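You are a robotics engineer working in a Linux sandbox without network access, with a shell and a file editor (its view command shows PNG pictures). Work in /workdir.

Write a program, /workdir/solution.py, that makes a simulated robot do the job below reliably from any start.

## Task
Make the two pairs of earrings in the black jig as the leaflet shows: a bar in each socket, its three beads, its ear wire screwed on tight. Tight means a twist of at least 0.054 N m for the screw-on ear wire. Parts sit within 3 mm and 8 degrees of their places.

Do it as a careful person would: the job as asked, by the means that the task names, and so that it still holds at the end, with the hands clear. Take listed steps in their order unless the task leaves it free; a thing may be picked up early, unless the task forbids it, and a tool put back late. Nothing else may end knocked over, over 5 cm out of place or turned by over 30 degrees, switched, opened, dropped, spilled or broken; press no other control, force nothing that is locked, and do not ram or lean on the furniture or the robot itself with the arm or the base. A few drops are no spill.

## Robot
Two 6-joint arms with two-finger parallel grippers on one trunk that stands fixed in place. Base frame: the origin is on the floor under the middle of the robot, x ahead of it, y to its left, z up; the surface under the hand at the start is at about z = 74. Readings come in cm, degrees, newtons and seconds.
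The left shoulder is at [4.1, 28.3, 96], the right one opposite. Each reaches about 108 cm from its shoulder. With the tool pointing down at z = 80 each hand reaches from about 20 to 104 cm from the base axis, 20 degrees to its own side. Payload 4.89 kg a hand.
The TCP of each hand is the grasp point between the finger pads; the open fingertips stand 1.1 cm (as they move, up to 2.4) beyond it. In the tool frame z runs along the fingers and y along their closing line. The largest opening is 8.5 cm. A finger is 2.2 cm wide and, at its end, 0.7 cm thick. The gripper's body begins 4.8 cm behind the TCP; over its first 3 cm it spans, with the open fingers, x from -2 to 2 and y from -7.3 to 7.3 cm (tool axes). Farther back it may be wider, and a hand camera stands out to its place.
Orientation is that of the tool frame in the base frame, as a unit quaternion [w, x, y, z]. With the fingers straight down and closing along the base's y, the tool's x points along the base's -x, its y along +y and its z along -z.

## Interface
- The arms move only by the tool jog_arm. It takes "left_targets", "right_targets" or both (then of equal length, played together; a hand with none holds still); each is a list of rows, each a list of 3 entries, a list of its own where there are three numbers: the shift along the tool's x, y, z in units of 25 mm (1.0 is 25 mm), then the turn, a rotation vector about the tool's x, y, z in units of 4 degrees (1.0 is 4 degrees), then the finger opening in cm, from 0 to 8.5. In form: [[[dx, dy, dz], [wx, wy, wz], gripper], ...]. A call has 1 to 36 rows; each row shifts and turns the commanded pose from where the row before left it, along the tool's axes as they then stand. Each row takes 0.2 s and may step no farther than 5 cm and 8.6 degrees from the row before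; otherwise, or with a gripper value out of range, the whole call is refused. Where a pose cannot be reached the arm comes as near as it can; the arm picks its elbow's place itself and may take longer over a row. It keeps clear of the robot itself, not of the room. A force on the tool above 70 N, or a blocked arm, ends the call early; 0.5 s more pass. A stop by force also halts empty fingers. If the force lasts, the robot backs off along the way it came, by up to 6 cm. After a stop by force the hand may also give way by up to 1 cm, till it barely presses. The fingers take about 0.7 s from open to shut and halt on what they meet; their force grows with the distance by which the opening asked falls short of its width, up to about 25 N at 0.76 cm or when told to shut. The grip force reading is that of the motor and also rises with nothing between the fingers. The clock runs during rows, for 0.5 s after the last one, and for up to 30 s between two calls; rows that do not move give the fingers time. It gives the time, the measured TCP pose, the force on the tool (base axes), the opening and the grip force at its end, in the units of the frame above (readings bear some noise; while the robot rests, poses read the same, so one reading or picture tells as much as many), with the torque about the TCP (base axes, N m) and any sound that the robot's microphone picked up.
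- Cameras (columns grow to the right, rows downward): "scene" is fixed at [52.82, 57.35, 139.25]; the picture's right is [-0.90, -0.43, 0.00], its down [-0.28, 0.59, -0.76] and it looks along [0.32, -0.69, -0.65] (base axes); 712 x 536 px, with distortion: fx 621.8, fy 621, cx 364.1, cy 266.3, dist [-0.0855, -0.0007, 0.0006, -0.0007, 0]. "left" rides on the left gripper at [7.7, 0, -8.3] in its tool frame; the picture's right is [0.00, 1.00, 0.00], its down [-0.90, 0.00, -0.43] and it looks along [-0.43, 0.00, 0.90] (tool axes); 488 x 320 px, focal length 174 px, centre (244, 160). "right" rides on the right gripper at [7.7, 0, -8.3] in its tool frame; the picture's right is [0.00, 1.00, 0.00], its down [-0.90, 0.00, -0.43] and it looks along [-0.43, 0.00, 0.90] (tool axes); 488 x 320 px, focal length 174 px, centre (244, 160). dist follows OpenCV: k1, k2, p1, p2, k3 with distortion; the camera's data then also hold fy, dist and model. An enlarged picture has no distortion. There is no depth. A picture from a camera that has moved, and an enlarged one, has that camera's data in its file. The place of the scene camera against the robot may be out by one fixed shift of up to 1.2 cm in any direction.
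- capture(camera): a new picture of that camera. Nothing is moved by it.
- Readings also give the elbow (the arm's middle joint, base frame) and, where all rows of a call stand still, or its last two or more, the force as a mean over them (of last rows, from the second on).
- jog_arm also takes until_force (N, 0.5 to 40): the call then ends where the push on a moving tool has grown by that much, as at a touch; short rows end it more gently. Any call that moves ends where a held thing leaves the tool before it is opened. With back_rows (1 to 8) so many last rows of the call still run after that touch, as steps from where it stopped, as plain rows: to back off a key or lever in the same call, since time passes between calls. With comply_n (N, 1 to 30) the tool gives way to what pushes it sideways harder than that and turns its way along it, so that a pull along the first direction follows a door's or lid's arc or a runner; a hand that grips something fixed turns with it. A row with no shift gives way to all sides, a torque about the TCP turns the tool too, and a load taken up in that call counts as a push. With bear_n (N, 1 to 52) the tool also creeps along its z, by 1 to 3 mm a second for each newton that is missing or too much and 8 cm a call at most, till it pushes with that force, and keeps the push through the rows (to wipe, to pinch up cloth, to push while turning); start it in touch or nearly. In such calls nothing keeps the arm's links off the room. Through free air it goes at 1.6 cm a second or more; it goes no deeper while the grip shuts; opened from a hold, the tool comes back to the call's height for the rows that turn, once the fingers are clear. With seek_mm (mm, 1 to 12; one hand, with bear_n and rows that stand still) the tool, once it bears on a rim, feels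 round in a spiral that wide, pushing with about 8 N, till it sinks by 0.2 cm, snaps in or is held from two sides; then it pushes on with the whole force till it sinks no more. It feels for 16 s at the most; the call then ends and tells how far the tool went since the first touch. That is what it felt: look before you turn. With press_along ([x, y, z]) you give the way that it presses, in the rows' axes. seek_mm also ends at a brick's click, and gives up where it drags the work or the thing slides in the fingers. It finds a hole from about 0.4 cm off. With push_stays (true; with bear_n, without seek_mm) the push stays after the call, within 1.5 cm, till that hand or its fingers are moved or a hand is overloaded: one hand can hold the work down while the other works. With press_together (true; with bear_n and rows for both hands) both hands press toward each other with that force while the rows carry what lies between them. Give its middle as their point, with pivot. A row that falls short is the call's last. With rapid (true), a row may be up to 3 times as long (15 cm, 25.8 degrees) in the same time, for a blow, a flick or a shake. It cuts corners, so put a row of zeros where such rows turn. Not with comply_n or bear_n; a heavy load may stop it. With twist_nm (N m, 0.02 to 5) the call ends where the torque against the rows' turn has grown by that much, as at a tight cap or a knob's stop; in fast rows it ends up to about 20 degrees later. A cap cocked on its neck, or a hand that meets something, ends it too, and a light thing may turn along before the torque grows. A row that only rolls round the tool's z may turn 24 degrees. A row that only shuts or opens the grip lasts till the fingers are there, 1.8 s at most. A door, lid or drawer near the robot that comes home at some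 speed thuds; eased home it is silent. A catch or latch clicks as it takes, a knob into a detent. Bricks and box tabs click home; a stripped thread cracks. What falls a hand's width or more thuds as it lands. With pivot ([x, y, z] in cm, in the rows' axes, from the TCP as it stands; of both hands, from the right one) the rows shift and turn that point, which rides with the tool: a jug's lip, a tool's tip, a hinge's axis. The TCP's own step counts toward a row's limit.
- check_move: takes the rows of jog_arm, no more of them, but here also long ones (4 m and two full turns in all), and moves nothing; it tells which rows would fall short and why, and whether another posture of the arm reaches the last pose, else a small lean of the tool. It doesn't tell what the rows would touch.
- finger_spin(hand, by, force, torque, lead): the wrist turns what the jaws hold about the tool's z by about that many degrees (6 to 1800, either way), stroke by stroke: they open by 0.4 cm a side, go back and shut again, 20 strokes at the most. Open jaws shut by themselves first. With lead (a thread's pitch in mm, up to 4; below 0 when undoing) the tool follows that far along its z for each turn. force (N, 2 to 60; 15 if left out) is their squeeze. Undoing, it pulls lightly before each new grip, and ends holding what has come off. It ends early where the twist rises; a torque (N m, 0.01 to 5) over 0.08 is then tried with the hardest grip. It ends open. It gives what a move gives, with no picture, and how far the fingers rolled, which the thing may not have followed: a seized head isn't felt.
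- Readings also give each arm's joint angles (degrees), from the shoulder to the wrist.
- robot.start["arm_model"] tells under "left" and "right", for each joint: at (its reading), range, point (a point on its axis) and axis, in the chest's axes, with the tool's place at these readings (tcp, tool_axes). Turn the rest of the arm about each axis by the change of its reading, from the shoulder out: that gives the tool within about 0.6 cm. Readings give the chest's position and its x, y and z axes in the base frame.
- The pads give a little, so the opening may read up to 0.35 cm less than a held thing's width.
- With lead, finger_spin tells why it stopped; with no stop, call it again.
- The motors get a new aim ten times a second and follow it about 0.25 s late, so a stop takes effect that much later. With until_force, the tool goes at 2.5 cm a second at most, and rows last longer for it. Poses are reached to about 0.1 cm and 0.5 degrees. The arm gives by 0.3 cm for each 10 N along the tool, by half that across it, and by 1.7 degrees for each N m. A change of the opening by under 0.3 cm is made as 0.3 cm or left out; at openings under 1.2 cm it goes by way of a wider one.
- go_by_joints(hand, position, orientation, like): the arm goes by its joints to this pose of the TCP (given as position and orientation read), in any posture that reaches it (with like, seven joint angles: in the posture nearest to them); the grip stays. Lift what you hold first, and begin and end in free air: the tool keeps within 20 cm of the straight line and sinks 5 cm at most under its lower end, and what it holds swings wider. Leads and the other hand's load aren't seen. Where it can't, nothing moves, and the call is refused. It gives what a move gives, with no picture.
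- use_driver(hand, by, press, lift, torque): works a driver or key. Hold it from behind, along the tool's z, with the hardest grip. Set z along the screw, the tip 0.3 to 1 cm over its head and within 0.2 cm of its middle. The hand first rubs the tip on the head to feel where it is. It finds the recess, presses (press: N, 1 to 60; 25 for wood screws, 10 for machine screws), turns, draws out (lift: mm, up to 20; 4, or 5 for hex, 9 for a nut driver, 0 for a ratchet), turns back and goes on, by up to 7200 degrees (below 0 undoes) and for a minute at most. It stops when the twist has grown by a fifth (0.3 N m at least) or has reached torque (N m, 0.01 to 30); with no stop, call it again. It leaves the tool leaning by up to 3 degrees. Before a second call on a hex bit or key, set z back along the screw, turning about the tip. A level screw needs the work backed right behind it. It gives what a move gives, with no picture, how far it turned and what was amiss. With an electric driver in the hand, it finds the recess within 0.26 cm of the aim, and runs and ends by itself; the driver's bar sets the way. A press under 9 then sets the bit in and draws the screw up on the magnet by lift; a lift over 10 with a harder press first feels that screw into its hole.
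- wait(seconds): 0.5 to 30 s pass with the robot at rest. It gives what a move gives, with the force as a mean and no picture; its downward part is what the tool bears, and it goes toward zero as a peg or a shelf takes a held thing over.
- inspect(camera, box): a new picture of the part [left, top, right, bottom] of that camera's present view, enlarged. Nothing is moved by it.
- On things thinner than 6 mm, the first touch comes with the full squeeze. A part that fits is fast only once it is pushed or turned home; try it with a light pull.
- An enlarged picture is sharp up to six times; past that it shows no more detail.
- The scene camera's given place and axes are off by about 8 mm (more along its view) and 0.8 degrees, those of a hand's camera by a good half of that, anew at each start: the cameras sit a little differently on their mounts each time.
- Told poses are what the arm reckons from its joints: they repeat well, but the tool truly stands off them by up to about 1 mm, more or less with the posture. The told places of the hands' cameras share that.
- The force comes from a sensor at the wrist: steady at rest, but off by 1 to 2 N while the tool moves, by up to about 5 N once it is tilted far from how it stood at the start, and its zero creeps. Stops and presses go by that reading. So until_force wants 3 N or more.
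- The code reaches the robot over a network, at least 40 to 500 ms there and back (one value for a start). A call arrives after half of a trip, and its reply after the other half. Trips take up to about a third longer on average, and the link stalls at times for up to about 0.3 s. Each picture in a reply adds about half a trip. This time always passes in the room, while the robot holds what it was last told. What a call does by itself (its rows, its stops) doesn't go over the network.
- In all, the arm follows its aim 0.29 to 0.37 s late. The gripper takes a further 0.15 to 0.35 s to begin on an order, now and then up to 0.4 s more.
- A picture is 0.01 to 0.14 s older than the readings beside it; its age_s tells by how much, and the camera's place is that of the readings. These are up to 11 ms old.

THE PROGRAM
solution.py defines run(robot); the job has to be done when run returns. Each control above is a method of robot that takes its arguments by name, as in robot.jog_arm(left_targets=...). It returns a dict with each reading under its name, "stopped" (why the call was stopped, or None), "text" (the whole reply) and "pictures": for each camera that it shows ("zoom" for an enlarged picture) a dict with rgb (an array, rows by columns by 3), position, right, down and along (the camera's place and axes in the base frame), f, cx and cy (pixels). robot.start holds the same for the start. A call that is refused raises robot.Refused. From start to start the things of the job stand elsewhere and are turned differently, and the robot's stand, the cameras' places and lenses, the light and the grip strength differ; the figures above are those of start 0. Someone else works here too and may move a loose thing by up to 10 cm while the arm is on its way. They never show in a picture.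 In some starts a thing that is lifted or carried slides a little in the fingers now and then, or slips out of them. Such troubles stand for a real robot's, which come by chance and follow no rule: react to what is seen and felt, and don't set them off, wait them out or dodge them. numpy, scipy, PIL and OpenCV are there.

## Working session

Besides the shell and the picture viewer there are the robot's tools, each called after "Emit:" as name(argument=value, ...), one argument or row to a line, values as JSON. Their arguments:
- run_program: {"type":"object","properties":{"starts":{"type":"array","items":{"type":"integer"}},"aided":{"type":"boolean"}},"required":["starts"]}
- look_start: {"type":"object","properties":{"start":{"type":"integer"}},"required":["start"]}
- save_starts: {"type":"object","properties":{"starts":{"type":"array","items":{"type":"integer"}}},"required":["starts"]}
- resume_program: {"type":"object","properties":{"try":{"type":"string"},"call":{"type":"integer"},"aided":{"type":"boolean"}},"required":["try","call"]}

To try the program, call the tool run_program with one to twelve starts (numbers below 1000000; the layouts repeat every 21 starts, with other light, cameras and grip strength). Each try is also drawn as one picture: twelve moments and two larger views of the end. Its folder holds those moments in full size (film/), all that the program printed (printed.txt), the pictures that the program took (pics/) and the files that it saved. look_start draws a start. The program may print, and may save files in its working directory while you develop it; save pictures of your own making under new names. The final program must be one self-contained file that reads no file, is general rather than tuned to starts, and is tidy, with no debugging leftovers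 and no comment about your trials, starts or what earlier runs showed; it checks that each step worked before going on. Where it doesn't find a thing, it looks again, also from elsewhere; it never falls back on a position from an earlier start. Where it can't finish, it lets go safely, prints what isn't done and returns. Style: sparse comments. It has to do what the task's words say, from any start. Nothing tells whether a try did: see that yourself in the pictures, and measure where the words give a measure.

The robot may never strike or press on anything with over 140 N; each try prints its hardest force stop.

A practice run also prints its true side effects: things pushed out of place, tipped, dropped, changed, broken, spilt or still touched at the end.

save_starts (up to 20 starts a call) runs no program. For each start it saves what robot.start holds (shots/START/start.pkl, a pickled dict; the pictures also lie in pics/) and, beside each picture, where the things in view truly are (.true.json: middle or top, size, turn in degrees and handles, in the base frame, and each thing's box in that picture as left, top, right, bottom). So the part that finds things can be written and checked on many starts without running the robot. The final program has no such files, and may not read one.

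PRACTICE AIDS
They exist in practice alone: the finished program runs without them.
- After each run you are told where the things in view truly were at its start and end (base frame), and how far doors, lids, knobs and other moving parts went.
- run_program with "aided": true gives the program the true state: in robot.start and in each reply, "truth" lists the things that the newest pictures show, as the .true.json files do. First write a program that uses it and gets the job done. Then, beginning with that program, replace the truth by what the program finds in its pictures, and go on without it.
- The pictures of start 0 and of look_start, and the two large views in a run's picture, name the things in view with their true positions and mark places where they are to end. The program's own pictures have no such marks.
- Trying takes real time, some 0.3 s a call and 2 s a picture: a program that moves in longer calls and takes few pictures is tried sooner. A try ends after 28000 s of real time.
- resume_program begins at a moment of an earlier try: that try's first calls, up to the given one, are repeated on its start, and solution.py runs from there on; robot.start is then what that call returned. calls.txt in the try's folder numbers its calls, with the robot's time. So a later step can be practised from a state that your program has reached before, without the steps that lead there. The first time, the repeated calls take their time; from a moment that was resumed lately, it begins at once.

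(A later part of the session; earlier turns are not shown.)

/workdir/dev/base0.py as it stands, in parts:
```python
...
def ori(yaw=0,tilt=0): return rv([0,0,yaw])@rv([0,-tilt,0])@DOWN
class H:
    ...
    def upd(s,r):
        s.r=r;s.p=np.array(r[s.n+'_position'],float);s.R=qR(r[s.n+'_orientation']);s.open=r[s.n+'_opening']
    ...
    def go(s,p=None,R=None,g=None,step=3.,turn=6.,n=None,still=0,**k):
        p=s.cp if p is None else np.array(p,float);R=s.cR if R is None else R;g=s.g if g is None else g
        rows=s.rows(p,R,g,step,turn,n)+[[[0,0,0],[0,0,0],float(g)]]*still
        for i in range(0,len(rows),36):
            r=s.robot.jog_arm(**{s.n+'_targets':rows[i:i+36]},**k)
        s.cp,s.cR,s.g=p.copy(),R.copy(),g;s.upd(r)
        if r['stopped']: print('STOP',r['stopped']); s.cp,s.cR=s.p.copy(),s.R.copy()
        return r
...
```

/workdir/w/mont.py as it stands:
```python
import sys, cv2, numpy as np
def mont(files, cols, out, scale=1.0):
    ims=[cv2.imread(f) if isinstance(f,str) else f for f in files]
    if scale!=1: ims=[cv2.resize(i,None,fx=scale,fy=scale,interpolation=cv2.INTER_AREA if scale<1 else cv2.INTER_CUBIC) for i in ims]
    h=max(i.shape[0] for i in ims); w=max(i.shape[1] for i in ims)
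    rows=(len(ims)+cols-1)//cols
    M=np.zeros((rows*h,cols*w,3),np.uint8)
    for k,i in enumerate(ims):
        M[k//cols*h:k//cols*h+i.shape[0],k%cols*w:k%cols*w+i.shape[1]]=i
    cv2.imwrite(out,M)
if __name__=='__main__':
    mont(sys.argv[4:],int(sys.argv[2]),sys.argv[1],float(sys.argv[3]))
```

```bash
cd /workdir && head -c 7500 runs/004_start4/printed.txt | cut -c1-700; ls runs/004_start4/pics/*.png
```

```text
a t 2.1 p [75.01 -8.   94.98] err [ 0.01  0.   -0.02] [-0.115  0.115  0.   ] open 8.53 F [-0.4, -0.1, -0.2] M [0.02, -0.05, 0.0] gf 0.1
time_s: 2.1
left_position: [55.4, 29.12, 104.1]
left_orientation: [-0.001, 0.0, 1.0, 0.0]
left_wrist_force: [0.3, -0.3, 0.1]
left_moment: [0.03, 0.04, -0.01]
left_opening: 8.53
left_grip_force: 0.1
left_joint angles: [-0.6, 1.9, 0.0, 103.1, 104.9, 90.0, -0.6]
left_elbow: [7.38, 41.31, 138.5]
right_position: [75.01, -8.0, 94.98]
right_orientation: [-0.001, 0.0, 1.0, -0.001]
right_wrist_force: [-0.4, -0.1, -0.2]
right_moment: [0.02, -0.05, 0.0]
right_opening: 8.53
right_grip_force: 0.1
right_joint angles: [16.2, 40.6, 0.0, 62.8, 103.3, 90.1, 16.2]
right_elbow: [32.4, -33.59, 128.3]
right joints allow a turn about the tool's z of: [150.0, -190.0]
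chest position: [0.0, -0.02, 95.99]
chest axes: [[1.0, 0.0001, -0.0001], [-0.0001, 1.0, 0.0], [0.0001, 0.0, 1.0]] ['stopped', 'text', 'time_s', 'left_position', 'left_orientation', 'left_wrist_force', 'left_moment', 'left_opening', 'left_grip_force', 'left_joint angles', 'left_elbow', 'right_position', 'right_orientation', 'right_wrist_force', 'right_moment', 'right_opening', 'right_grip_force', 'right_joint angles', 'right_elbow', "right joints allow a turn about the tool's z of", 'chest position', 'chest axes', 'truth', 'pictures'] [] 1.0394463539123535
still t 3.1 p [75.   -8.02 95.  ] err [ 0.   -0.02  0.  ] [0. 0. 0.] open 8.53 F [-0.2, 0.2, 0.0] M [-0.03, -0.03, 0.01] gf 0.1
wait t 4.6 p [75.   -8.03 95.  ] err [ 0.   -0.03  0.  ] [0. 0. 0.] open 8.53 F [-0.1, 0.0, 0.0] M [0.0, -0.01, 0.01] gf 0.0
taken ['stopped', 'text', 'taken', 'truth', 'pictures'] 0.4444730281829834
[0.02, 0, 0] t 5.6 p [75.   -8.03 95.  ] err [-0.02 -0.03  0.  ] [0. 0. 0.] open 8.53 F [-0.3, 0.2, 0.0] M [-0.02, -0.04, 0.01] gf 0.1
[0.02, 0, 0] t 6.6 p [75.11 -8.03 94.98] err [ 0.07 -0.03 -0.02] [0. 0. 0.] open 8.53 F [-0.1, 0.0, -0.1] M [0.0, 0.0, 0.02] gf 0.1
[0.05, 0, 0] t 7.5 p [75.11 -8.02 94.99] err [ 0.02 -0.02 -0.01] [0. 0. 0.] open 8.53 F [-0.2, 0.2, -0.2] M [-0.02, -0.02, 0.01] gf 0.1
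[-0.05, 0, 0] t 8.4 p [75.11 -8.02 94.99] err [ 0.07 -0.02 -0.01] [0. 0. 0.] open 8.53 F [-0.1, -0.1, -0.1] M [0.01, -0.01, 0.01] gf 0.1
[-0.02, 0, 0] t 9.4 p [75.11 -8.02 94.99] err [ 0.09 -0.02 -0.01] [0. 0. 0.] open 8.53 F [-0.1, 0.3, -0.3] M [-0.04, -0.01, 0.01] gf 0.1
[0, 0.03, 0] t 10.3 p [75.11 -8.02 94.99] err [ 0.09 -0.05 -0.01] [0. 0. 0.] open 8.53 F [-0.2, -0.1, 0.0] M [0.02, -0.02, 0.01] gf 0.1
[0, 0.03, 0] t 11.2 p [75.11 -8.02 94.99] err [ 0.09 -0.08 -0.01] [0. 0. 0.] open 8.53 F [-0.3, 0.1, -0.1] M [-0.01, -0.03, 0.02] gf 0.0
[0, -0.1, 0] t 12.2 p [75.11 -8.02 94.99] err [ 0.09  0.02 -0.01] [0. 0. 0.] open 8.53 F [0.0, 0.0, -0.1] M [-0.01, 0.01, 0.02] gf 0.1
[0, 0, 0.03] t 13.1 p [75.11 -8.02 94.99] err [ 0.09  0.02 -0.04] [0. 0. 0.] open 8.53 F [0.0, -0.2, -0.2] M [0.03, 0.01, 0.01] gf 0.0
[0, 0, 0.03] t 14.0 p [75.05 -8.02 95.08] err [0.03 0.02 0.02] [0. 0. 0.] open 8.53 F [-0.4, -0.1, -0.2] M [0.01, -0.05, 0.01] gf 0.0
[0, 0, -0.1] t 14.9 p [75.05 -8.04 94.97] err [0.03 0.   0.01] [0. 0. 0.] open 8.53 F [-0.5, -0.1, -0.1] M [0.0, -0.06, 0.01] gf 0.1
b t 16.7 p [83.02 -4.01 84.08] err [ 0.02 -0.01  0.08] [-0.229 -0.115  0.   ] open 2.52 F [-0.3, 0.0, -0.1] M [0.0, -0.04, 0.01] gf 0.0
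wait t 18.2 p [83.   -4.01 84.07] err [ 0.   -0.01  0.07] [-0.115 -0.229  0.   ] open 2.52 F [-0.4, 0.0, 0.0] M [0.0, -0.06, 0.02] gf 0.1
5.92 times; it has an f, cx and cy of its own {'position': array([75.3 , -3.99, 92.31]), 'right': array([ 0.001,  1.   , -0.004]), 'down': array([0.901, 0.001, 0.434]), 'along': array([ 0.434, -0.004, -0.901]), 'f': 1033.8, 'cx': 134.4, 'cy': 94.8, 'age_s': 0.037, 'rgb': (320, 488, 3)} 0.3423333168029785
3.20 times; it has an f, cx and cy of its own {'position': array([75.3 , -3.99, 92.31]), 'right': array([ 0.001,  1.   , -0.004]), 'down': array([0.901, 0.001, 0.434]), 'along': array([ 0.434, -0.004, -0.901]), 'f': 558.3, 'cx': 224.8, 'cy': 32.0, 'age_s': 0.04, 'rgb': (320, 488, 3)}
2.13 times; it has an f, cx and cy of its own {'position': array([75.3 , -3.99, 92.31]), 'right': array([ 0.001,  1.   , -0.004]), 'down': array([0.901, 0.001, 0.434]), 'along': array([ 0.434, -0.004, -0.901]), 'f': 372.2, 'cx': 231.2, 'cy': 128.0, 'age_s': 0.054, 'rgb': (320, 488, 3)}
right hand would fall short: row 3, 4, 5, 6, 7 (row 3: joint 3 at its end (1 is at the shoulder); short by 1.2 cm and 0.0 degrees; no clear posture reaches the last pose from here)
{'stopped': None, 'text': 'every row is in reach', 'every row is in reach': '', 'truth': [{'name': 'earring bar', 'centre': [89.7, 18.3, 77.6], 'size': [1.2, 1.4, 5.6], 'yaw': -90.0, 'tilt': 0, 'foot_top_z': [74.8, 80.4]}, {'name': 'chunky pink bicone', 'centre': [65.3, -8.7, 74.8], 'size': [1.6, 1.6, 1.6], 'yaw': -74.0, 'tilt': 0, 'foot_top_z': [74.0, 75.6]}, {'name': 'silver rondelle', 'centre': [81.0, 23.7, 75.2], 'size': [1.2, 1.2, 0.8], 'yaw': 5.0, 'tilt': 0, 'foot_top_z': [74.8, 75.6]}, {'name': 'chunky pink bicone', 'centre': [72.2, 33.1, 74.8], 'size': [1.6, 1.6, 1.6], 'yaw': -78.0, 'tilt':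 0, 'foot_top_z': [74.0, 75.6]}, {'name': 'earring bar', 'centre': [89.7, 22.9, 77.6], 'size': 
c t 19.8 p [86.02 -8.74 84.01] err [ 0.02 -0.04  0.01] [ 0.    -0.115  0.   ] open 2.52 F [-0.2, 0.4, -0.3] M [-0.08, -0.03, 0.01] gf 0.1
d t 23.2 p [70.06 -8.06 80.02] err [ 0.06 -0.06  0.02] [ 0.    -0.115  0.   ] open 2.52 F [-0.2, 0.2, 0.2] M [-0.04, -0.02, 0.02] gf 0.1
[{'name': 'earring bar', 'centre': [89.7, 18.3, 77.6], 'size': [1.2, 1.4, 5.6], 'yaw': -90.0, 'tilt': 0, 'foot_top_z': [74.8, 80.4]}, {'name': 'chunky pink bicone', 'centre': [65.3, -8.7, 74.8], 'size': [1.6, 1.6, 1.6], 'yaw': -74.0, 'tilt': 0, 'foot_top_z': [74.0, 75.6]}, {'name': 'silver rondelle', 'centre': [81.0, 23.7, 75.2], 'size': [1.2, 1.2, 0.8], 'yaw': 5.0, 'tilt': 0, 'foot_top_z': [74.8, 75.6]}, {'name
runs/004_start4/pics/000_left.png
runs/004_start4/pics/000_right.png
runs/004_start4/pics/000_scene.png
runs/004_start4/pics/004_right.png
runs/004_start4/pics/021_right.png
runs/004_start4/pics/022_zoom.png
runs/004_start4/pics/023_zoom.png
runs/004_start4/pics/024_zoom.png
runs/004_start4/pics/028_zoom.png
runs/004_start4/pics/029_zoom.png
runs/004_start4/pics/033_zoom.png
runs/004_start4/pics/034_zoom.png
runs/004_start4/pics/035_right.png
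```

```bash
cd /workdir && P=runs/004_start4/pics; python3 w/mont.py w/m1.png 3 1.2 $P/004_right.png $P/021_right.png $P/022_zoom.png $P/023_zoom.png $P/028_zoom.png $P/029_zoom.png $P/033_zoom.png $P/034_zoom.png $P/035_right.png; cat $P/022_zoom.json $P/021_right.json
```

```text
{"position": [75.3, -3.99, 92.31], "right": [0.0012, 1.0, -0.0037], "down": [0.9007, 0.0007, 0.4343], "along": [0.4343, -0.0039, -0.9007], "f": 1033.8, "cx": 134.4, "cy": 94.8, "age_s": 0.037}{"position": [75.3, -3.99, 92.31], "right": [0.0012, 1.0, -0.0037], "down": [0.9007, 0.0007, 0.4343], "along": [0.4343, -0.0039, -0.9007], "f": 174.5, "cx": 244.0, "cy": 160.0, "age_s": 0.056}
```

View /workdir/w/m1.png

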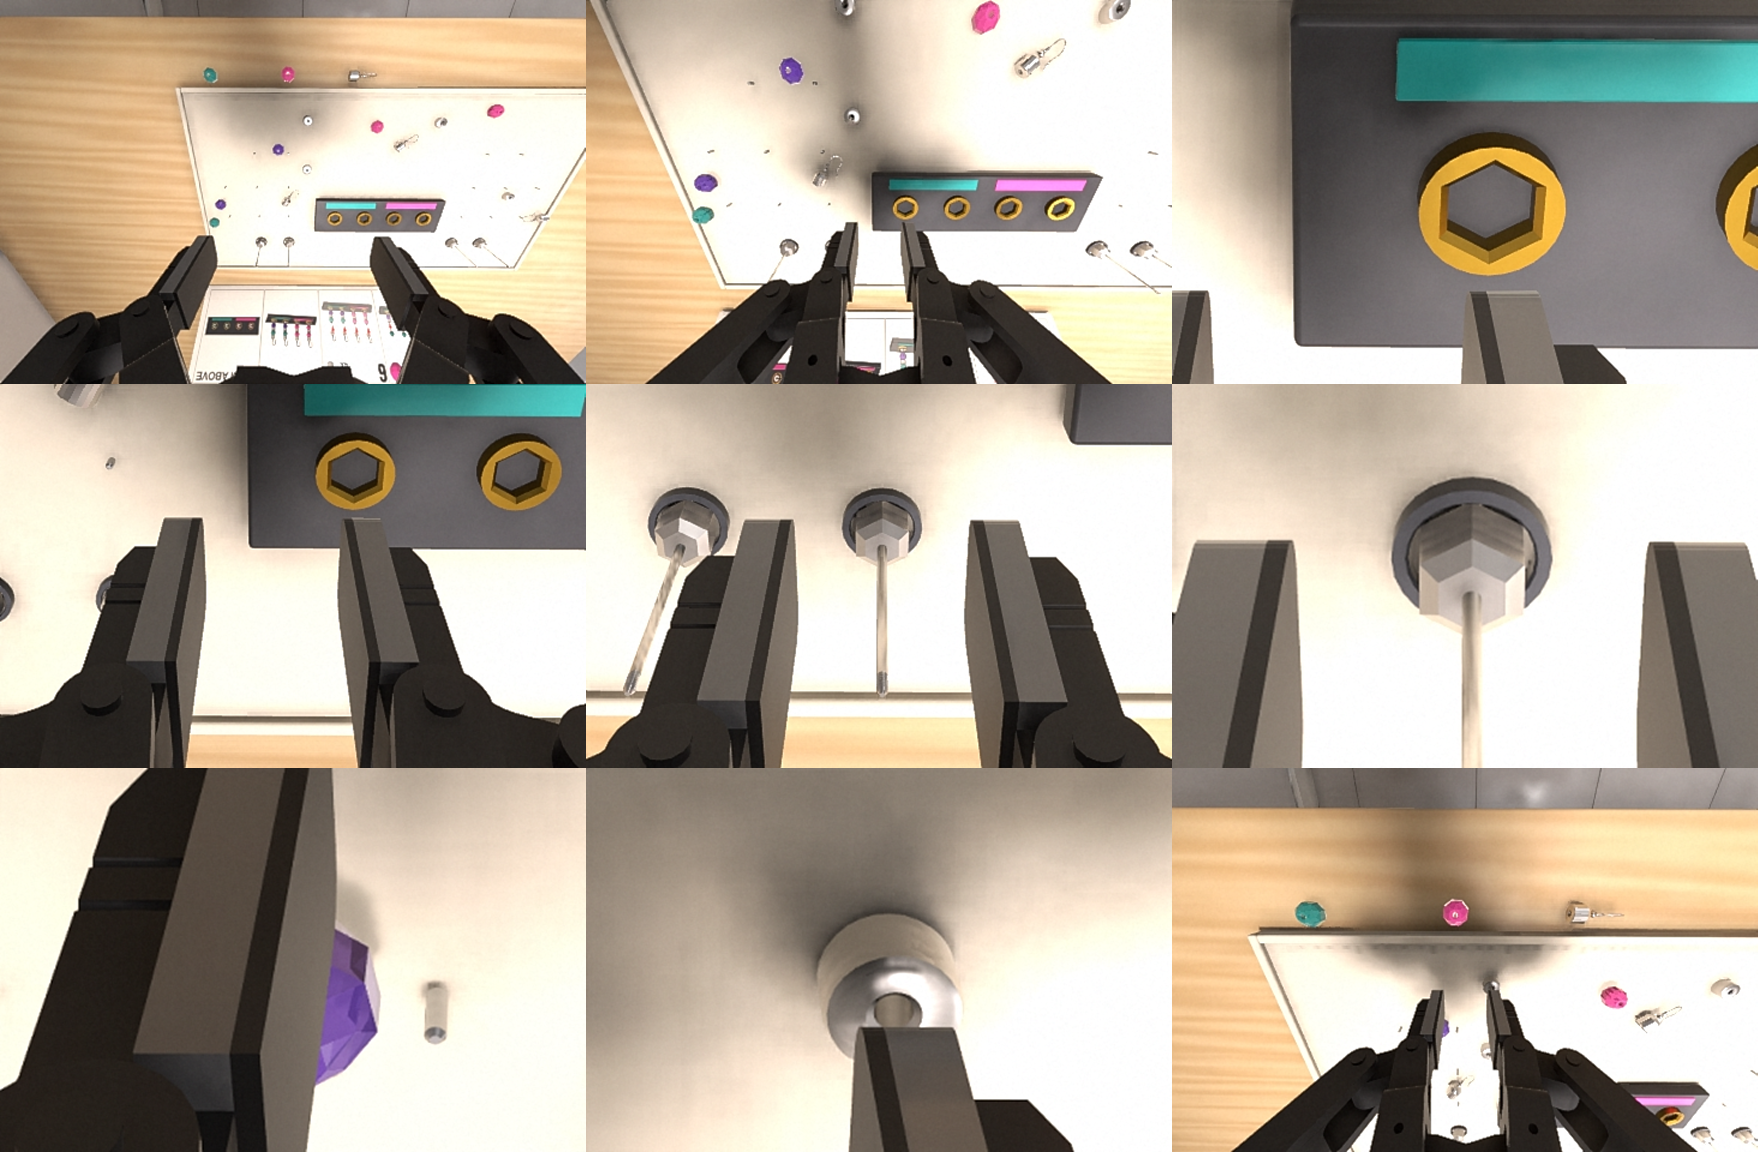

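```bash
cd /workdir && cat dev/base0.py > solution.py; cat >> solution.py <<'E'
def run(robot):
    L,R=H(robot,'left'),H(robot,'right')
    rng=np.random.default_rng(0)
    def e(): return np.round((R.p-R.cp)*10,1)
    for P,O in [([83,0,88],ori(0)),([83,0,88],ori(10,20)),([70,-10,85],ori(40,0))]:
        R.go(P,O,g=2);print('POSE',P,R.r['right_joint angles'])
        for name,n,st,up in [('fast',1,0,1),('fast+still',1,3,1),('slow5',5,0,1),('slow10',10,0,1),('short',2,0,.3)]:
            out=[]
            for k in range(5):
                T=np.array(P)+(rng.uniform(-.1,.1,3) if k>1 else 0)
                R.go(T+[0,0,up],n=1);R.go(T,n=n,still=st);a=e()
                R.upd(robot.wait(seconds=.7));out.append(f'{a}{e()}')
            print(name,' '.join(out))
        out=[]
        for k in range(12):
            R.go(R.cp+[.02,0,0]);out.append(str(np.round((R.p-P)*10,1)))
        for k in range(12):
            R.go(R.cp-[0,.02,0]);out.append(str(np.round((R.p-P)*10,1)))
        print('creep',' '.join(out))
E
```

```text
(no output)
```

Emit:
run_program(
  starts=[4],
)

```text
start 4: the program ran to its end; ended at 359 s after 300 calls; force stops 0; side effects: none; picture: runs/005_start4/film.png
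truly, at the start (base frame, cm): earring bar middle [89.7, 18.3, 77.6], turned -90.0 degrees; chunky pink bicone middle [65.3, -8.7, 74.8], turned -74.0 degrees; silver rondelle middle [81.0, 23.7, 75.2], turned 5.0 degrees; chunky pink bicone middle [72.2, 33.1, 74.8], turned -78.0 degrees; earring bar middle [89.7, 22.9, 77.6], turned -90.0 degrees; chunky pink bicone middle [69.2, 16.6, 75.6], turned 45.0 degrees; silver rondelle middle [70.6, 10.6, 75.2], turned -38.0 degrees; chunky pink bicone middle [71.1, 2.5, 75.6], turned 180.0 degrees; earring bar middle [89.7, -8.7, 77.6], turned -90.0 degrees; chunky purple bicone middle [74.0, -10.0, 75.6], turned 77.0 degrees; silver rondelle middle [76.9, -6.1, 75.2], turned 76.0 degrees; chunky teal bicone middle [65.4, -17.8, 74.8], turned -166.0 degrees; earring bar middle [89.7, -13.3, 77.6], turned -90.0 degrees; chunky purple bicone middle [82.3, -18.8, 75.6], turned -117.0 degrees; silver rondelle middle [70.4, -6.2, 75.2], turned 102.0 degrees; chunky teal bicone middle [85.5, -20.2, 75.6], turned -78.0 degrees
truly, at the end (base frame, cm): earring bar middle [89.7, 18.3, 77.6], turned -90.0 degrees; chunky pink bicone middle [65.3, -8.7, 74.8], turned -74.0 degrees; silver rondelle middle [81.0, 23.7, 75.2], turned 5.0 degrees; chunky pink bicone middle [72.2, 33.1, 74.8], turned -78.0 degrees; earring bar middle [89.7, 22.9, 77.6], turned -90.0 degrees; chunky pink bicone middle [69.2, 16.6, 75.6], turned 45.0 degrees; silver rondelle middle [70.6, 10.6, 75.2], turned -38.0 degrees; chunky pink bicone middle [71.1, 2.5, 75.6], turned 180.0 degrees; earring bar middle [89.7, -8.7, 77.6], turned -90.0 degrees; chunky purple bicone middle [74.0, -10.0, 75.6], turned 77.0 degrees; silver rondelle middle [76.9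, -6.1, 75.2], turned 76.0 degrees; chunky teal bicone middle [65.4, -17.8, 74.8], turned -166.0 degrees; earring bar middle [89.7, -13.3, 77.6], turned -90.0 degrees; chunky purple bicone middle [82.3, -18.8, 75.6], turned -117.0 degrees; silver rondelle middle [70.4, -6.2, 75.2], turned 102.0 degrees; chunky teal bicone middle [85.5, -20.2, 75.6], turned -78.0 degrees
 [ 3.5 -1.6 -0.5] [ 3.7 -2.7 -0.7] [ 3.7 -2.6 -0.6] [ 3.7 -2.6 -0.6]
POSE [83, 0, 88] [20.9, 51.5, 0.0, 61.1, 132.3, 93.8, 10.2]
fast [ 1.2  0.6 -0.5][ 1.1  0.6 -0.6] [ 1.   0.3 -0.4][ 0.9  0.2 -0.5] [ 0.9 -0.4 -0.4][ 0.8 -0.4 -0.5] [0.7 0.  0.1][ 0.5  0.  -0.1] [ 1.2 -0.1 -0.2][ 1.1 -0.1 -0.3]
fast+still [ 0.5 -0.1 -0.2][ 0.5 -0.1 -0.1] [ 0.5 -0.1 -0.5][ 0.5 -0.1 -0.4] [ 0.9 -0.5 -0.5][ 0.9 -0.4 -0.4] [ 0.9  0.2 -0.5][ 0.9  0.2 -0.4] [ 0.4  0.3 -0.3][ 0.4  0.3 -0.2]
slow5 [ 0.7 -0.4 -0.6][ 0.6 -0.4 -0.6] [ 0.8 -0.3 -0.5][ 0.8 -0.3 -0.4] [ 0.9 -0.1 -0.6][ 0.9 -0.1 -0.6] [ 0.9 -0.3 -0.9][ 0.8 -0.3 -0.9] [ 0.3  0.4 -1.1][ 0.3  0.3 -1.2]
slow10 [ 0.7 -0.1 -0.7][ 0.7 -0.1 -0.6] [ 0.8 -0.3  0.2][ 0.8 -0.3  0.3] [ 1.4 -0.   0.8][ 1.4 -0.   0.9] [ 1.1 -0.1  1.1][ 1.1 -0.   1.1] [1.7 0.1 1.6][1.7 0.1 1.6]
short [1.7 0.2 1.8][1.7 0.2 1.9] [1.8 0.1 1.8][1.8 0.1 1.9] [ 1.8 -0.1  1.7][ 1.7 -0.1  1.7] [1.8 0.5 2. ][1.8 0.5 2. ] [1.8 0.5 1.4][1.7 0.5 1.5]
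creep [ 2.6 -0.3  2. ] [ 2.6 -0.3  2. ] [ 3.6 -0.1  1.9] [ 3.7 -0.1  1.9] [ 3.7 -0.1  2. ] [ 3.7 -0.1  2. ] [ 3.7 -0.1  2. ] [ 5.  -0.4  1.9] [ 4.9 -0.4  2. ] [ 4.9 -0.4  2. ] [ 4.9 -0.4  2. ] [ 5.8 -0.2  1.7] [ 5.5 -0.2  1.9] [ 5.5 -0.2  1.9] [ 5.6 -0.8  2. ] [ 5.5 -0.7  1.8] [ 5.5 -0.7  1.9] [ 5.5 -0.7  1.8] [ 5.2 -1.8  1.9] [ 5.2 -1.8  1.8] [ 5.2 -1.8  1.8] [ 5.2 -1.8  1.8] [ 5.2 -1.8  1.8] [ 5.3 -2.6  1.8]
POSE [70, -10, 85] [15.8, 38.9, 0.0, 81.2, 120.1, 90.0, -24.0]
fast [2.9 0.7 1.7][2.8 0.7 1.6] [2.9 0.7 1.8][2.9 0.7 1.8] [2.6 0.7 1.5][2.6 0.6 1.7] [2.7 0.7 1.6][2.6 0.7 1.6] [2.5 0.8 1.9][2.4 0.8 1.8]
fast+still [2.7 0.6 1.6][2.7 0.6 1.7] [2.7 0.5 2. ][2.7 0.5 2.1] [2.1 0.5 1.5][2.2 0.5 1.5] [2.2 0.9 1.6][2.2 0.9 1.7] [2.7 0.8 1.3][2.7 0.8 1.4]
slow5 [2.9 0.5 1.6][2.9 0.5 1.7] [2.8 0.6 1.1][2.9 0.6 1.3] [2.7 1.  1.4][2.7 1.1 1.5] [2.7 1.  1.3][2.7 1.  1.4] [3.  0.9 1.7][3.  0.9 1.8]
slow10 [3.1 0.9 1.3][3.1 0.9 1.4] [3.  0.8 1.6][3.  0.8 1.7] [3.  1.3 1.6][3.1 1.3 1.8] [2.8 1.  1.4][2.8 1.  1.5] [2.8 0.8 1.9][2.8 0.8 2. ]
short [2.9 0.9 1.8][2.9 0.9 1.9] [2.9 1.  1.8][2.9 1.  1.9] [2.2 0.2 1.5][2.2 0.3 1.6] [2.5 0.6 1.6][2.5 0.7 1.7] [2.3 0.4 1.7][2.3 0.5 1.8]
creep [2.9 0.5 1.4] [2.9 0.6 1.4] [4.3 0.7 1.2] [4.2 0.8 1.3] [4.2 0.8 1.2] [4.3 0.8 1.2] [4.2 0.8 1.2] [5.2 0.7 1.3] [5.2 0.8 1.4] [5.2 0.8 1.3] [5.2 0.8 1.3] [5.8 1.6 1.2] [5.9 1.5 1.4] [5.9 1.5 1.3] [6.1 0.5 1.4] [6.1 0.6 1.4] [6.1 0.5 1.4] [6.1 0.5 1.4] [6.1 0.6 1.4] [ 6.1 -0.5  1.3] [ 6.1 -0.5  1.3] [ 6.1 -0.5  1.3] [ 6.1 -0.5  1.3] [ 6.9 -1.3  1.2]
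```

```bash
cd /workdir && cat $(ls -d runs/* | tail -1)/printed.txt
```

```text
POSE [83, 0, 88] [19.8, 62.6, 0.0, 32.4, 94.7, 90.1, 19.9]
fast [ 0.5 -0.3 -0.1][ 0.4 -0.3 -0.2] [ 0.2 -0.2 -0.2][ 0.2 -0.2 -0.4] [ 1.1  0.2 -1. ][ 1.1  0.2 -0.9] [ 0.6  0.5 -0.9][ 0.5  0.5 -0.8] [ 0.3  0.3 -0.3][ 0.2  0.3 -0.2]
fast+still [ 0.5 -0.2 -0.5][ 0.5 -0.2 -0.5] [ 0.3 -0.1 -0.3][ 0.3 -0.1 -0.3] [ 0.6  0.1 -0.4][ 0.5  0.1 -0.4] [ 0.7 -0.2 -0.8][ 0.7 -0.3 -0.8] [ 0.5 -0.1 -0.5][ 0.5 -0.1 -0.6]
slow5 [ 0.8 -0.2 -0.8][ 0.8 -0.2 -0.7] [ 0.9 -0.3 -0.3][ 0.9 -0.3 -0.1] [ 0.9 -0.1 -0.7][ 0.8 -0.1 -0.7] [ 0.9 -0.1 -0.6][ 0.9 -0.1 -0.4] [ 0.4 -0.1 -0.8][ 0.4 -0.1 -0.6]
slow10 [ 0.5 -0.2 -0.2][ 0.5 -0.2 -0.1] [ 0.7 -0.  -0.3][ 0.7 -0.  -0.1] [ 0.4 -0.2 -0.9][ 0.4 -0.2 -0.7] [ 0.8  0.4 -0.2][ 0.8  0.5 -0.1] [ 0.9  0.2 -0.4][ 0.9  0.2 -0.3]
short [ 1.   0.2 -0.3][ 1.   0.2 -0.2] [ 1.2  0.4 -0.3][ 1.2  0.4 -0.1] [ 1.  -0.4 -0.1][ 1.  -0.4  0.1] [ 0.8  0.2 -0.3][ 0.8  0.2 -0.2] [ 0.5 -0.5 -0.3][ 0.5 -0.5 -0.1]
creep [ 0.7 -0.7 -0.4] [ 1.7 -0.7 -0.8] [ 1.7 -0.6 -0.6] [ 1.7 -0.6 -0.6] [ 1.7 -0.6 -0.6] [ 1.7 -0.6 -0.6] [ 2.7 -0.7 -0.4] [ 2.6 -0.7 -0.4] [ 2.6 -0.7 -0.4] [ 2.6 -0.7 -0.4] [ 2.6 -0.7 -0.4] [ 3.6 -0.5 -0.2] [ 3.5 -0.5 -0.3] [ 3.5 -0.5 -0.3] [ 3.5 -0.5 -0.3] [ 3.5 -0.5 -0.3] [ 3.5 -1.6 -0.6] [ 3.5 -1.6 -0.5] [ 3.5 -1.6 -0.5] [ 3.5 -1.5 -0.5] [ 3.5 -1.6 -0.5] [ 3.7 -2.7 -0.7] [ 3.7 -2.6 -0.6] [ 3.7 -2.6 -0.6]
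POSE [83, 0, 88] [20.9, 51.5, 0.0, 61.1, 132.3, 93.8, 10.2]
fast [ 1.2  0.6 -0.5][ 1.1  0.6 -0.6] [ 1.   0.3 -0.4][ 0.9  0.2 -0.5] [ 0.9 -0.4 -0.4][ 0.8 -0.4 -0.5] [0.7 0.  0.1][ 0.5  0.  -0.1] [ 1.2 -0.1 -0.2][ 1.1 -0.1 -0.3]
fast+still [ 0.5 -0.1 -0.2][ 0.5 -0.1 -0.1] [ 0.5 -0.1 -0.5][ 0.5 -0.1 -0.4] [ 0.9 -0.5 -0.5][ 0.9 -0.4 -0.4] [ 0.9  0.2 -0.5][ 0.9  0.2 -0.4] [ 0.4  0.3 -0.3][ 0.4  0.3 -0.2]
slow5 [ 0.7 -0.4 -0.6][ 0.6 -0.4 -0.6] [ 0.8 -0.3 -0.5][ 0.8 -0.3 -0.4] [ 0.9 -0.1 -0.6][ 0.9 -0.1 -0.6] [ 0.9 -0.3 -0.9][ 0.8 -0.3 -0.9] [ 0.3  0.4 -1.1][ 0.3  0.3 -1.2]
slow10 [ 0.7 -0.1 -0.7][ 0.7 -0.1 -0.6] [ 0.8 -0.3  0.2][ 0.8 -0.3  0.3] [ 1.4 -0.   0.8][ 1.4 -0.   0.9] [ 1.1 -0.1  1.1][ 1.1 -0.   1.1] [1.7 0.1 1.6][1.7 0.1 1.6]
short [1.7 0.2 1.8][1.7 0.2 1.9] [1.8 0.1 1.8][1.8 0.1 1.9] [ 1.8 -0.1  1.7][ 1.7 -0.1  1.7] [1.8 0.5 2. ][1.8 0.5 2. ] [1.8 0.5 1.4][1.7 0.5 1.5]
creep [ 2.6 -0.3  2. ] [ 2.6 -0.3  2. ] [ 3.6 -0.1  1.9] [ 3.7 -0.1  1.9] [ 3.7 -0.1  2. ] [ 3.7 -0.1  2. ] [ 3.7 -0.1  2. ] [ 5.  -0.4  1.9] [ 4.9 -0.4  2. ] [ 4.9 -0.4  2. ] [ 4.9 -0.4  2. ] [ 5.8 -0.2  1.7] [ 5.5 -0.2  1.9] [ 5.5 -0.2  1.9] [ 5.6 -0.8  2. ] [ 5.5 -0.7  1.8] [ 5.5 -0.7  1.9] [ 5.5 -0.7  1.8] [ 5.2 -1.8  1.9] [ 5.2 -1.8  1.8] [ 5.2 -1.8  1.8] [ 5.2 -1.8  1.8] [ 5.2 -1.8  1.8] [ 5.3 -2.6  1.8]
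POSE [70, -10, 85] [15.8, 38.9, 0.0, 81.2, 120.1, 90.0, -24.0]
fast [2.9 0.7 1.7][2.8 0.7 1.6] [2.9 0.7 1.8][2.9 0.7 1.8] [2.6 0.7 1.5][2.6 0.6 1.7] [2.7 0.7 1.6][2.6 0.7 1.6] [2.5 0.8 1.9][2.4 0.8 1.8]
fast+still [2.7 0.6 1.6][2.7 0.6 1.7] [2.7 0.5 2. ][2.7 0.5 2.1] [2.1 0.5 1.5][2.2 0.5 1.5] [2.2 0.9 1.6][2.2 0.9 1.7] [2.7 0.8 1.3][2.7 0.8 1.4]
slow5 [2.9 0.5 1.6][2.9 0.5 1.7] [2.8 0.6 1.1][2.9 0.6 1.3] [2.7 1.  1.4][2.7 1.1 1.5] [2.7 1.  1.3][2.7 1.  1.4] [3.  0.9 1.7][3.  0.9 1.8]
slow10 [3.1 0.9 1.3][3.1 0.9 1.4] [3.  0.8 1.6][3.  0.8 1.7] [3.  1.3 1.6][3.1 1.3 1.8] [2.8 1.  1.4][2.8 1.  1.5] [2.8 0.8 1.9][2.8 0.8 2. ]
short [2.9 0.9 1.8][2.9 0.9 1.9] [2.9 1.  1.8][2.9 1.  1.9] [2.2 0.2 1.5][2.2 0.3 1.6] [2.5 0.6 1.6][2.5 0.7 1.7] [2.3 0.4 1.7][2.3 0.5 1.8]
creep [2.9 0.5 1.4] [2.9 0.6 1.4] [4.3 0.7 1.2] [4.2 0.8 1.3] [4.2 0.8 1.2] [4.3 0.8 1.2] [4.2 0.8 1.2] [5.2 0.7 1.3] [5.2 0.8 1.4] [5.2 0.8 1.3] [5.2 0.8 1.3] [5.8 1.6 1.2] [5.9 1.5 1.4] [5.9 1.5 1.3] [6.1 0.5 1.4] [6.1 0.6 1.4] [6.1 0.5 1.4] [6.1 0.5 1.4] [6.1 0.6 1.4] [ 6.1 -0.5  1.3] [ 6.1 -0.5  1.3] [ 6.1 -0.5  1.3] [ 6.1 -0.5  1.3] [ 6.9 -1.3  1.2]
```

```bash
cd /workdir && cat dev/base0.py > solution.py; cat >> solution.py <<'E'
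def run(robot):
    L,R=H(robot,'left'),H(robot,'right')
    rng=np.random.default_rng(0)
    def rel(ds,still=0,**k):
        p0=R.p.copy()
        rows=[[list(map(float,R.R.T@np.array(d)/25)),[0,0,0],2.] for d in ds]+[[[0,0,0],[0,0,0],2.]]*still
        R.upd(robot.jog_arm(right_targets=rows,**k));R.cp=R.cp+np.sum(ds,0)/10
        return (R.p-p0)*10-np.sum(ds,0)
    for P,O in [([83,0,88],ori(0)),([83,0,88],ori(10,20))]:
        R.go(P,O,g=2);print('POSE',P,R.r['right_joint angles'])
        for name in ['updown5','updown2','up-then-down','single','slowup']:
            E=[];C=[]
            for k in range(14):
                d=np.append(rng.uniform(-.6,.6,2),0)
                if name=='updown5': e=rel([[0,0,5.],d+[0,0,0],[0,0,-5.]])
                elif name=='updown2': e=rel([d+[0,0,2.],[0,0,0],[0,0,-2.]])
                elif name=='up-then-down':
                    e=rel([d+[0,0,3.*(-1)**k]])
                elif name=='single': e=rel([d*3])
                else: e=rel([d/8+[0,0,.7*(-1)**k]]*8)
                E.append(e);C.append((R.p-R.cp)*10)
            E=np.array(E);C=np.array(C)
            print(name,'rel err std',E.std(0),'max',abs(E).max(0),'abs std',C.std(0));print('   ',' '.join(str(np.round(c,1)) for c in C))
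E
```

```text
(no output)
```

Emit:
run_program(
  starts=[4],
)

```text
start 4: the program ran to its end; ended at 196 s after 142 calls; force stops 0; side effects: none; picture: runs/006_start4/film.png
truly, at the start (base frame, cm): earring bar middle [89.7, 18.3, 77.6], turned -90.0 degrees; chunky pink bicone middle [65.3, -8.7, 74.8], turned -74.0 degrees; silver rondelle middle [81.0, 23.7, 75.2], turned 5.0 degrees; chunky pink bicone middle [72.2, 33.1, 74.8], turned -78.0 degrees; earring bar middle [89.7, 22.9, 77.6], turned -90.0 degrees; chunky pink bicone middle [69.2, 16.6, 75.6], turned 45.0 degrees; silver rondelle middle [70.6, 10.6, 75.2], turned -38.0 degrees; chunky pink bicone middle [71.1, 2.5, 75.6], turned 180.0 degrees; earring bar middle [89.7, -8.7, 77.6], turned -90.0 degrees; chunky purple bicone middle [74.0, -10.0, 75.6], turned 77.0 degrees; silver rondelle middle [76.9, -6.1, 75.2], turned 76.0 degrees; chunky teal bicone middle [65.4, -17.8, 74.8], turned -166.0 degrees; earring bar middle [89.7, -13.3, 77.6], turned -90.0 degrees; chunky purple bicone middle [82.3, -18.8, 75.6], turned -117.0 degrees; silver rondelle middle [70.4, -6.2, 75.2], turned 102.0 degrees; chunky teal bicone middle [85.5, -20.2, 75.6], turned -78.0 degrees
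truly, at the end (base frame, cm): earring bar middle [89.7, 18.3, 77.6], turned -90.0 degrees; chunky pink bicone middle [65.3, -8.7, 74.8], turned -74.0 degrees; silver rondelle middle [81.0, 23.7, 75.2], turned 5.0 degrees; chunky pink bicone middle [72.2, 33.1, 74.8], turned -78.0 degrees; earring bar middle [89.7, 22.9, 77.6], turned -90.0 degrees; chunky pink bicone middle [69.2, 16.6, 75.6], turned 45.0 degrees; silver rondelle middle [70.6, 10.6, 75.2], turned -38.0 degrees; chunky pink bicone middle [71.1, 2.5, 75.6], turned 180.0 degrees; earring bar middle [89.7, -8.7, 77.6], turned -90.0 degrees; chunky purple bicone middle [74.0, -10.0, 75.6], turned 77.0 degrees; silver rondelle middle [76.9, -6.1, 75.2], turned 76.0 degrees; chunky teal bicone middle [65.4, -17.8, 74.8], turned -166.0 degrees; earring bar middle [89.7, -13.3, 77.6], turned -90.0 degrees; chunky purple bicone middle [82.3, -18.8, 75.6], turned -117.0 degrees; chunky teal bicone middle [85.5, -20.2, 75.6], turned -78.0 degrees; screw-on ear wire middle [73.1, 7.0, 75.3], turned -137.0 degrees
[ 0.3 -0.2 -0.7] [ 0.3  0.5 -0.5] [ 0.2  0.4 -0.6] [ 1.1 -0.1 -0.3] [ 0.5 -0.1 -0.6] [ 0.1 -0.1 -0.4] [ 0.   0.5 -0.6]
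single rel err std [0.312 0.397 0.167] max [0.739 0.844 0.4  ] abs std [0.209 0.254 0.144]
    [ 0.3 -0.4 -0.6] [ 0.5  0.4 -0.4] [ 0.9  0.3 -0.4] [ 0.1 -0.2 -0.4] [ 0.6  0.1 -0.4] [ 0.6  0.1 -0.5] [ 0.2  0.1 -0.5] [ 0.5  0.2 -0.6] [ 0.5  0.1 -0.4] [ 0.3 -0.3 -0.5] [ 0.3 -0.5 -0.7] [ 0.3  0.  -0.5] [ 0.2  0.1 -0.9] [ 0.1 -0.2 -0.7]
slowup rel err std [0.346 0.262 0.419] max [0.541 0.616 0.8  ] abs std [0.518 0.392 0.253]
    [-0.3 -0.1 -1. ] [-0.6 -0.3 -0.3] [-0.3 -0.2 -1. ] [-0.  -0.3 -0.2] [ 0.3 -0.9 -0.6] [ 0.8 -1.  -0.5] [ 1.2 -0.5 -0.6] [ 1.1 -0.2 -0.6] [ 0.7  0.1 -0.5] [ 0.7  0.1 -0.4] [ 0.3  0.  -0.6] [ 0.7  0.3 -0.6] [ 0.2  0.1 -0.8] [ 0.4  0.4 -0.1]
POSE [83, 0, 88] [20.8, 51.5, 0.0, 61.2, 132.5, 93.5, 10.4]
updown5 rel err std [0.275 0.335 0.558] max [0.569 0.548 1.   ] abs std [0.263 0.259 0.364]
    [ 1.2 -0.  -0.6] [ 0.7  0.3 -0.7] [ 0.8 -0.2 -0.3] [ 1.3  0.  -0.9] [ 1.5 -0.4  0. ] [ 1.3 -0.5 -0.5] [ 1.3 -0.3 -0.1] [ 1.2 -0.3 -0.7] [0.9 0.2 0.1] [ 0.8 -0.3 -0.9] [ 0.9 -0.2 -0.5] [ 0.8  0.4 -0.3] [1.4 0.2 0.1] [ 1.5 -0.1  0.2]
updown2 rel err std [0.491 0.421 0.486] max [0.967 0.802 1.1  ] abs std [0.308 0.234 0.395]
    [ 1.  -0.2  0.2] [1.  0.1 0.1] [ 1.1 -0.2 -0.3] [0.6 0.2 0.2] [ 1.2 -0.4 -0.9] [ 0.4  0.4 -0.6] [ 1.3 -0.1 -0.9] [1.1 0.3 0. ] [ 0.6 -0.3 -0.5] [0.6 0.2 0. ] [ 0.5  0.  -0.4] [ 1.  -0.1 -0.7] [ 1.   0.3 -0.7] [ 0.4  0.2 -0.8]
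up-then-down rel err std [0.476 0.405 0.16 ] max [0.698 0.784 0.4  ] abs std [0.274 0.318 0.153]
    [ 0.9 -0.1 -0.8] [ 0.3 -0.1 -1. ] [ 0.7  0.1 -0.9] [ 0.4  0.5 -1.1] [ 0.3  0.4 -0.7] [ 0.7 -0.  -0.9] [ 0.6  0.5 -1. ] [ 1.2 -0.2 -0.8] [ 0.5 -0.3 -0.8] [ 1.  -0.2 -0.8] [ 0.5 -0.3 -0.7] [ 0.9  0.3 -0.6] [ 0.2  0.7 -0.6] [ 0.8 -0.1 -0.6]
single rel err std [0.367 0.541 0.074] max [0.759 1.043 0.1  ] abs std [0.281 0.338 0.073]
    [ 0.3 -0.3 -0.7] [ 0.7 -0.3 -0.6] [ 1.   0.2 -0.6] [ 0.3  0.5 -0.6] [ 0.2 -0.6 -0.6] [ 0.8  0.2 -0.7] [ 0.7 -0.  -0.6] [ 0.6  0.1 -0.6] [ 0.9 -0.6 -0.6] [ 0.8 -0.5 -0.7] [ 0.8  0.2 -0.6] [ 1.2 -0.5 -0.7] [ 0.8  0.1 -0.8] [ 1.1 -0.3 -0.8]
slowup rel err std [0.362 0.446 0.35 ] max [0.747 0.893 0.7  ] abs std [0.376 0.651 0.411]
    [ 0.9 -0.7 -1.2] [ 0.9  0.2 -1.2] [ 1.7 -0.4 -1.5] [ 1.4 -0.6 -1.4] [ 1.9 -0.5 -1.7] [ 1.5 -0.4 -2.1] [ 2.  -0.2 -2.1] [ 1.8 -0.8 -2.3] [ 2.  -1.3 -1.8] [ 1.7 -1.8 -1.7] [ 2.3 -2.  -1.7] [ 1.8 -1.5 -2.1] [ 1.9 -1.8 -2.7] [ 1.9 -1.4 -2. ]
```

```bash
cd /workdir && cat $(ls -d runs/* | tail -1)/printed.txt
```

```text
POSE [83, 0, 88] [19.9, 62.7, 0.0, 32.3, 94.7, 90.1, 19.9]
updown5 rel err std [0.396 0.444 0.385] max [0.821 0.711 0.9  ] abs std [0.259 0.24  0.219]
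    [ 0.6 -0.  -0.4] [ 1.   0.7 -0.4] [ 0.5  0.2 -0.4] [ 0.3 -0.  -0.8] [ 0.2  0.6 -0.7] [ 1.1 -0.  -0.8] [ 0.5  0.6 -0.8] [ 0.3 -0.1 -0.6] [ 0.8  0.1 -0.5] [ 1.   0.3 -0.8] [ 0.7  0.3 -0.5] [ 0.4  0.2 -0.7] [0.4 0.4 0. ] [ 0.6  0.2 -0.6]
updown2 rel err std [0.422 0.466 0.287] max [0.762 0.88  0.5  ] abs std [0.291 0.3   0.194]
    [ 0.4  0.  -0.6] [ 1.   0.  -0.9] [ 0.3 -0.2 -0.4] [ 0.2  0.1 -0.7] [ 0.4  0.5 -0.4] [ 0.9 -0.1 -0.8] [ 0.7  0.1 -0.8] [ 0.6  0.3 -0.9] [ 0.8 -0.2 -1. ] [ 1.1 -0.2 -0.5] [ 0.6  0.5 -0.6] [ 1.   0.1 -0.6] [ 0.4  0.8 -0.8] [ 0.5 -0.  -0.4]
up-then-down rel err std [0.498 0.405 0.207] max [1.085 0.654 0.4  ] abs std [0.362 0.34  0.122]
    [ 0.8 -0.4 -0.4] [ 1.1  0.1 -0.6] [-0.   0.5 -0.6] [ 0.5  0.8 -0.6] [ 0.6  0.4 -0.4] [ 0.1 -0.2 -0.5] [ 0.3  0.  -0.3] [ 0.3 -0.2 -0.7] [ 0.3  0.5 -0.5] [ 0.2  0.4 -0.6] [ 1.1 -0.1 -0.3] [ 0.5 -0.1 -0.6] [ 0.1 -0.1 -0.4] [ 0.   0.5 -0.6]
single rel err std [0.312 0.397 0.167] max [0.739 0.844 0.4  ] abs std [0.209 0.254 0.144]
    [ 0.3 -0.4 -0.6] [ 0.5  0.4 -0.4] [ 0.9  0.3 -0.4] [ 0.1 -0.2 -0.4] [ 0.6  0.1 -0.4] [ 0.6  0.1 -0.5] [ 0.2  0.1 -0.5] [ 0.5  0.2 -0.6] [ 0.5  0.1 -0.4] [ 0.3 -0.3 -0.5] [ 0.3 -0.5 -0.7] [ 0.3  0.  -0.5] [ 0.2  0.1 -0.9] [ 0.1 -0.2 -0.7]
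slowup rel err std [0.346 0.262 0.419] max [0.541 0.616 0.8  ] abs std [0.518 0.392 0.253]
    [-0.3 -0.1 -1. ] [-0.6 -0.3 -0.3] [-0.3 -0.2 -1. ] [-0.  -0.3 -0.2] [ 0.3 -0.9 -0.6] [ 0.8 -1.  -0.5] [ 1.2 -0.5 -0.6] [ 1.1 -0.2 -0.6] [ 0.7  0.1 -0.5] [ 0.7  0.1 -0.4] [ 0.3  0.  -0.6] [ 0.7  0.3 -0.6] [ 0.2  0.1 -0.8] [ 0.4  0.4 -0.1]
POSE [83, 0, 88] [20.8, 51.5, 0.0, 61.2, 132.5, 93.5, 10.4]
updown5 rel err std [0.275 0.335 0.558] max [0.569 0.548 1.   ] abs std [0.263 0.259 0.364]
    [ 1.2 -0.  -0.6] [ 0.7  0.3 -0.7] [ 0.8 -0.2 -0.3] [ 1.3  0.  -0.9] [ 1.5 -0.4  0. ] [ 1.3 -0.5 -0.5] [ 1.3 -0.3 -0.1] [ 1.2 -0.3 -0.7] [0.9 0.2 0.1] [ 0.8 -0.3 -0.9] [ 0.9 -0.2 -0.5] [ 0.8  0.4 -0.3] [1.4 0.2 0.1] [ 1.5 -0.1  0.2]
updown2 rel err std [0.491 0.421 0.486] max [0.967 0.802 1.1  ] abs std [0.308 0.234 0.395]
    [ 1.  -0.2  0.2] [1.  0.1 0.1] [ 1.1 -0.2 -0.3] [0.6 0.2 0.2] [ 1.2 -0.4 -0.9] [ 0.4  0.4 -0.6] [ 1.3 -0.1 -0.9] [1.1 0.3 0. ] [ 0.6 -0.3 -0.5] [0.6 0.2 0. ] [ 0.5  0.  -0.4] [ 1.  -0.1 -0.7] [ 1.   0.3 -0.7] [ 0.4  0.2 -0.8]
up-then-down rel err std [0.476 0.405 0.16 ] max [0.698 0.784 0.4  ] abs std [0.274 0.318 0.153]
    [ 0.9 -0.1 -0.8] [ 0.3 -0.1 -1. ] [ 0.7  0.1 -0.9] [ 0.4  0.5 -1.1] [ 0.3  0.4 -0.7] [ 0.7 -0.  -0.9] [ 0.6  0.5 -1. ] [ 1.2 -0.2 -0.8] [ 0.5 -0.3 -0.8] [ 1.  -0.2 -0.8] [ 0.5 -0.3 -0.7] [ 0.9  0.3 -0.6] [ 0.2  0.7 -0.6] [ 0.8 -0.1 -0.6]
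single rel err std [0.367 0.541 0.074] max [0.759 1.043 0.1  ] abs std [0.281 0.338 0.073]
    [ 0.3 -0.3 -0.7] [ 0.7 -0.3 -0.6] [ 1.   0.2 -0.6] [ 0.3  0.5 -0.6] [ 0.2 -0.6 -0.6] [ 0.8  0.2 -0.7] [ 0.7 -0.  -0.6] [ 0.6  0.1 -0.6] [ 0.9 -0.6 -0.6] [ 0.8 -0.5 -0.7] [ 0.8  0.2 -0.6] [ 1.2 -0.5 -0.7] [ 0.8  0.1 -0.8] [ 1.1 -0.3 -0.8]
slowup rel err std [0.362 0.446 0.35 ] max [0.747 0.893 0.7  ] abs std [0.376 0.651 0.411]
    [ 0.9 -0.7 -1.2] [ 0.9  0.2 -1.2] [ 1.7 -0.4 -1.5] [ 1.4 -0.6 -1.4] [ 1.9 -0.5 -1.7] [ 1.5 -0.4 -2.1] [ 2.  -0.2 -2.1] [ 1.8 -0.8 -2.3] [ 2.  -1.3 -1.8] [ 1.7 -1.8 -1.7] [ 2.3 -2.  -1.7] [ 1.8 -1.5 -2.1] [ 1.9 -1.8 -2.7] [ 1.9 -1.4 -2. ]
```

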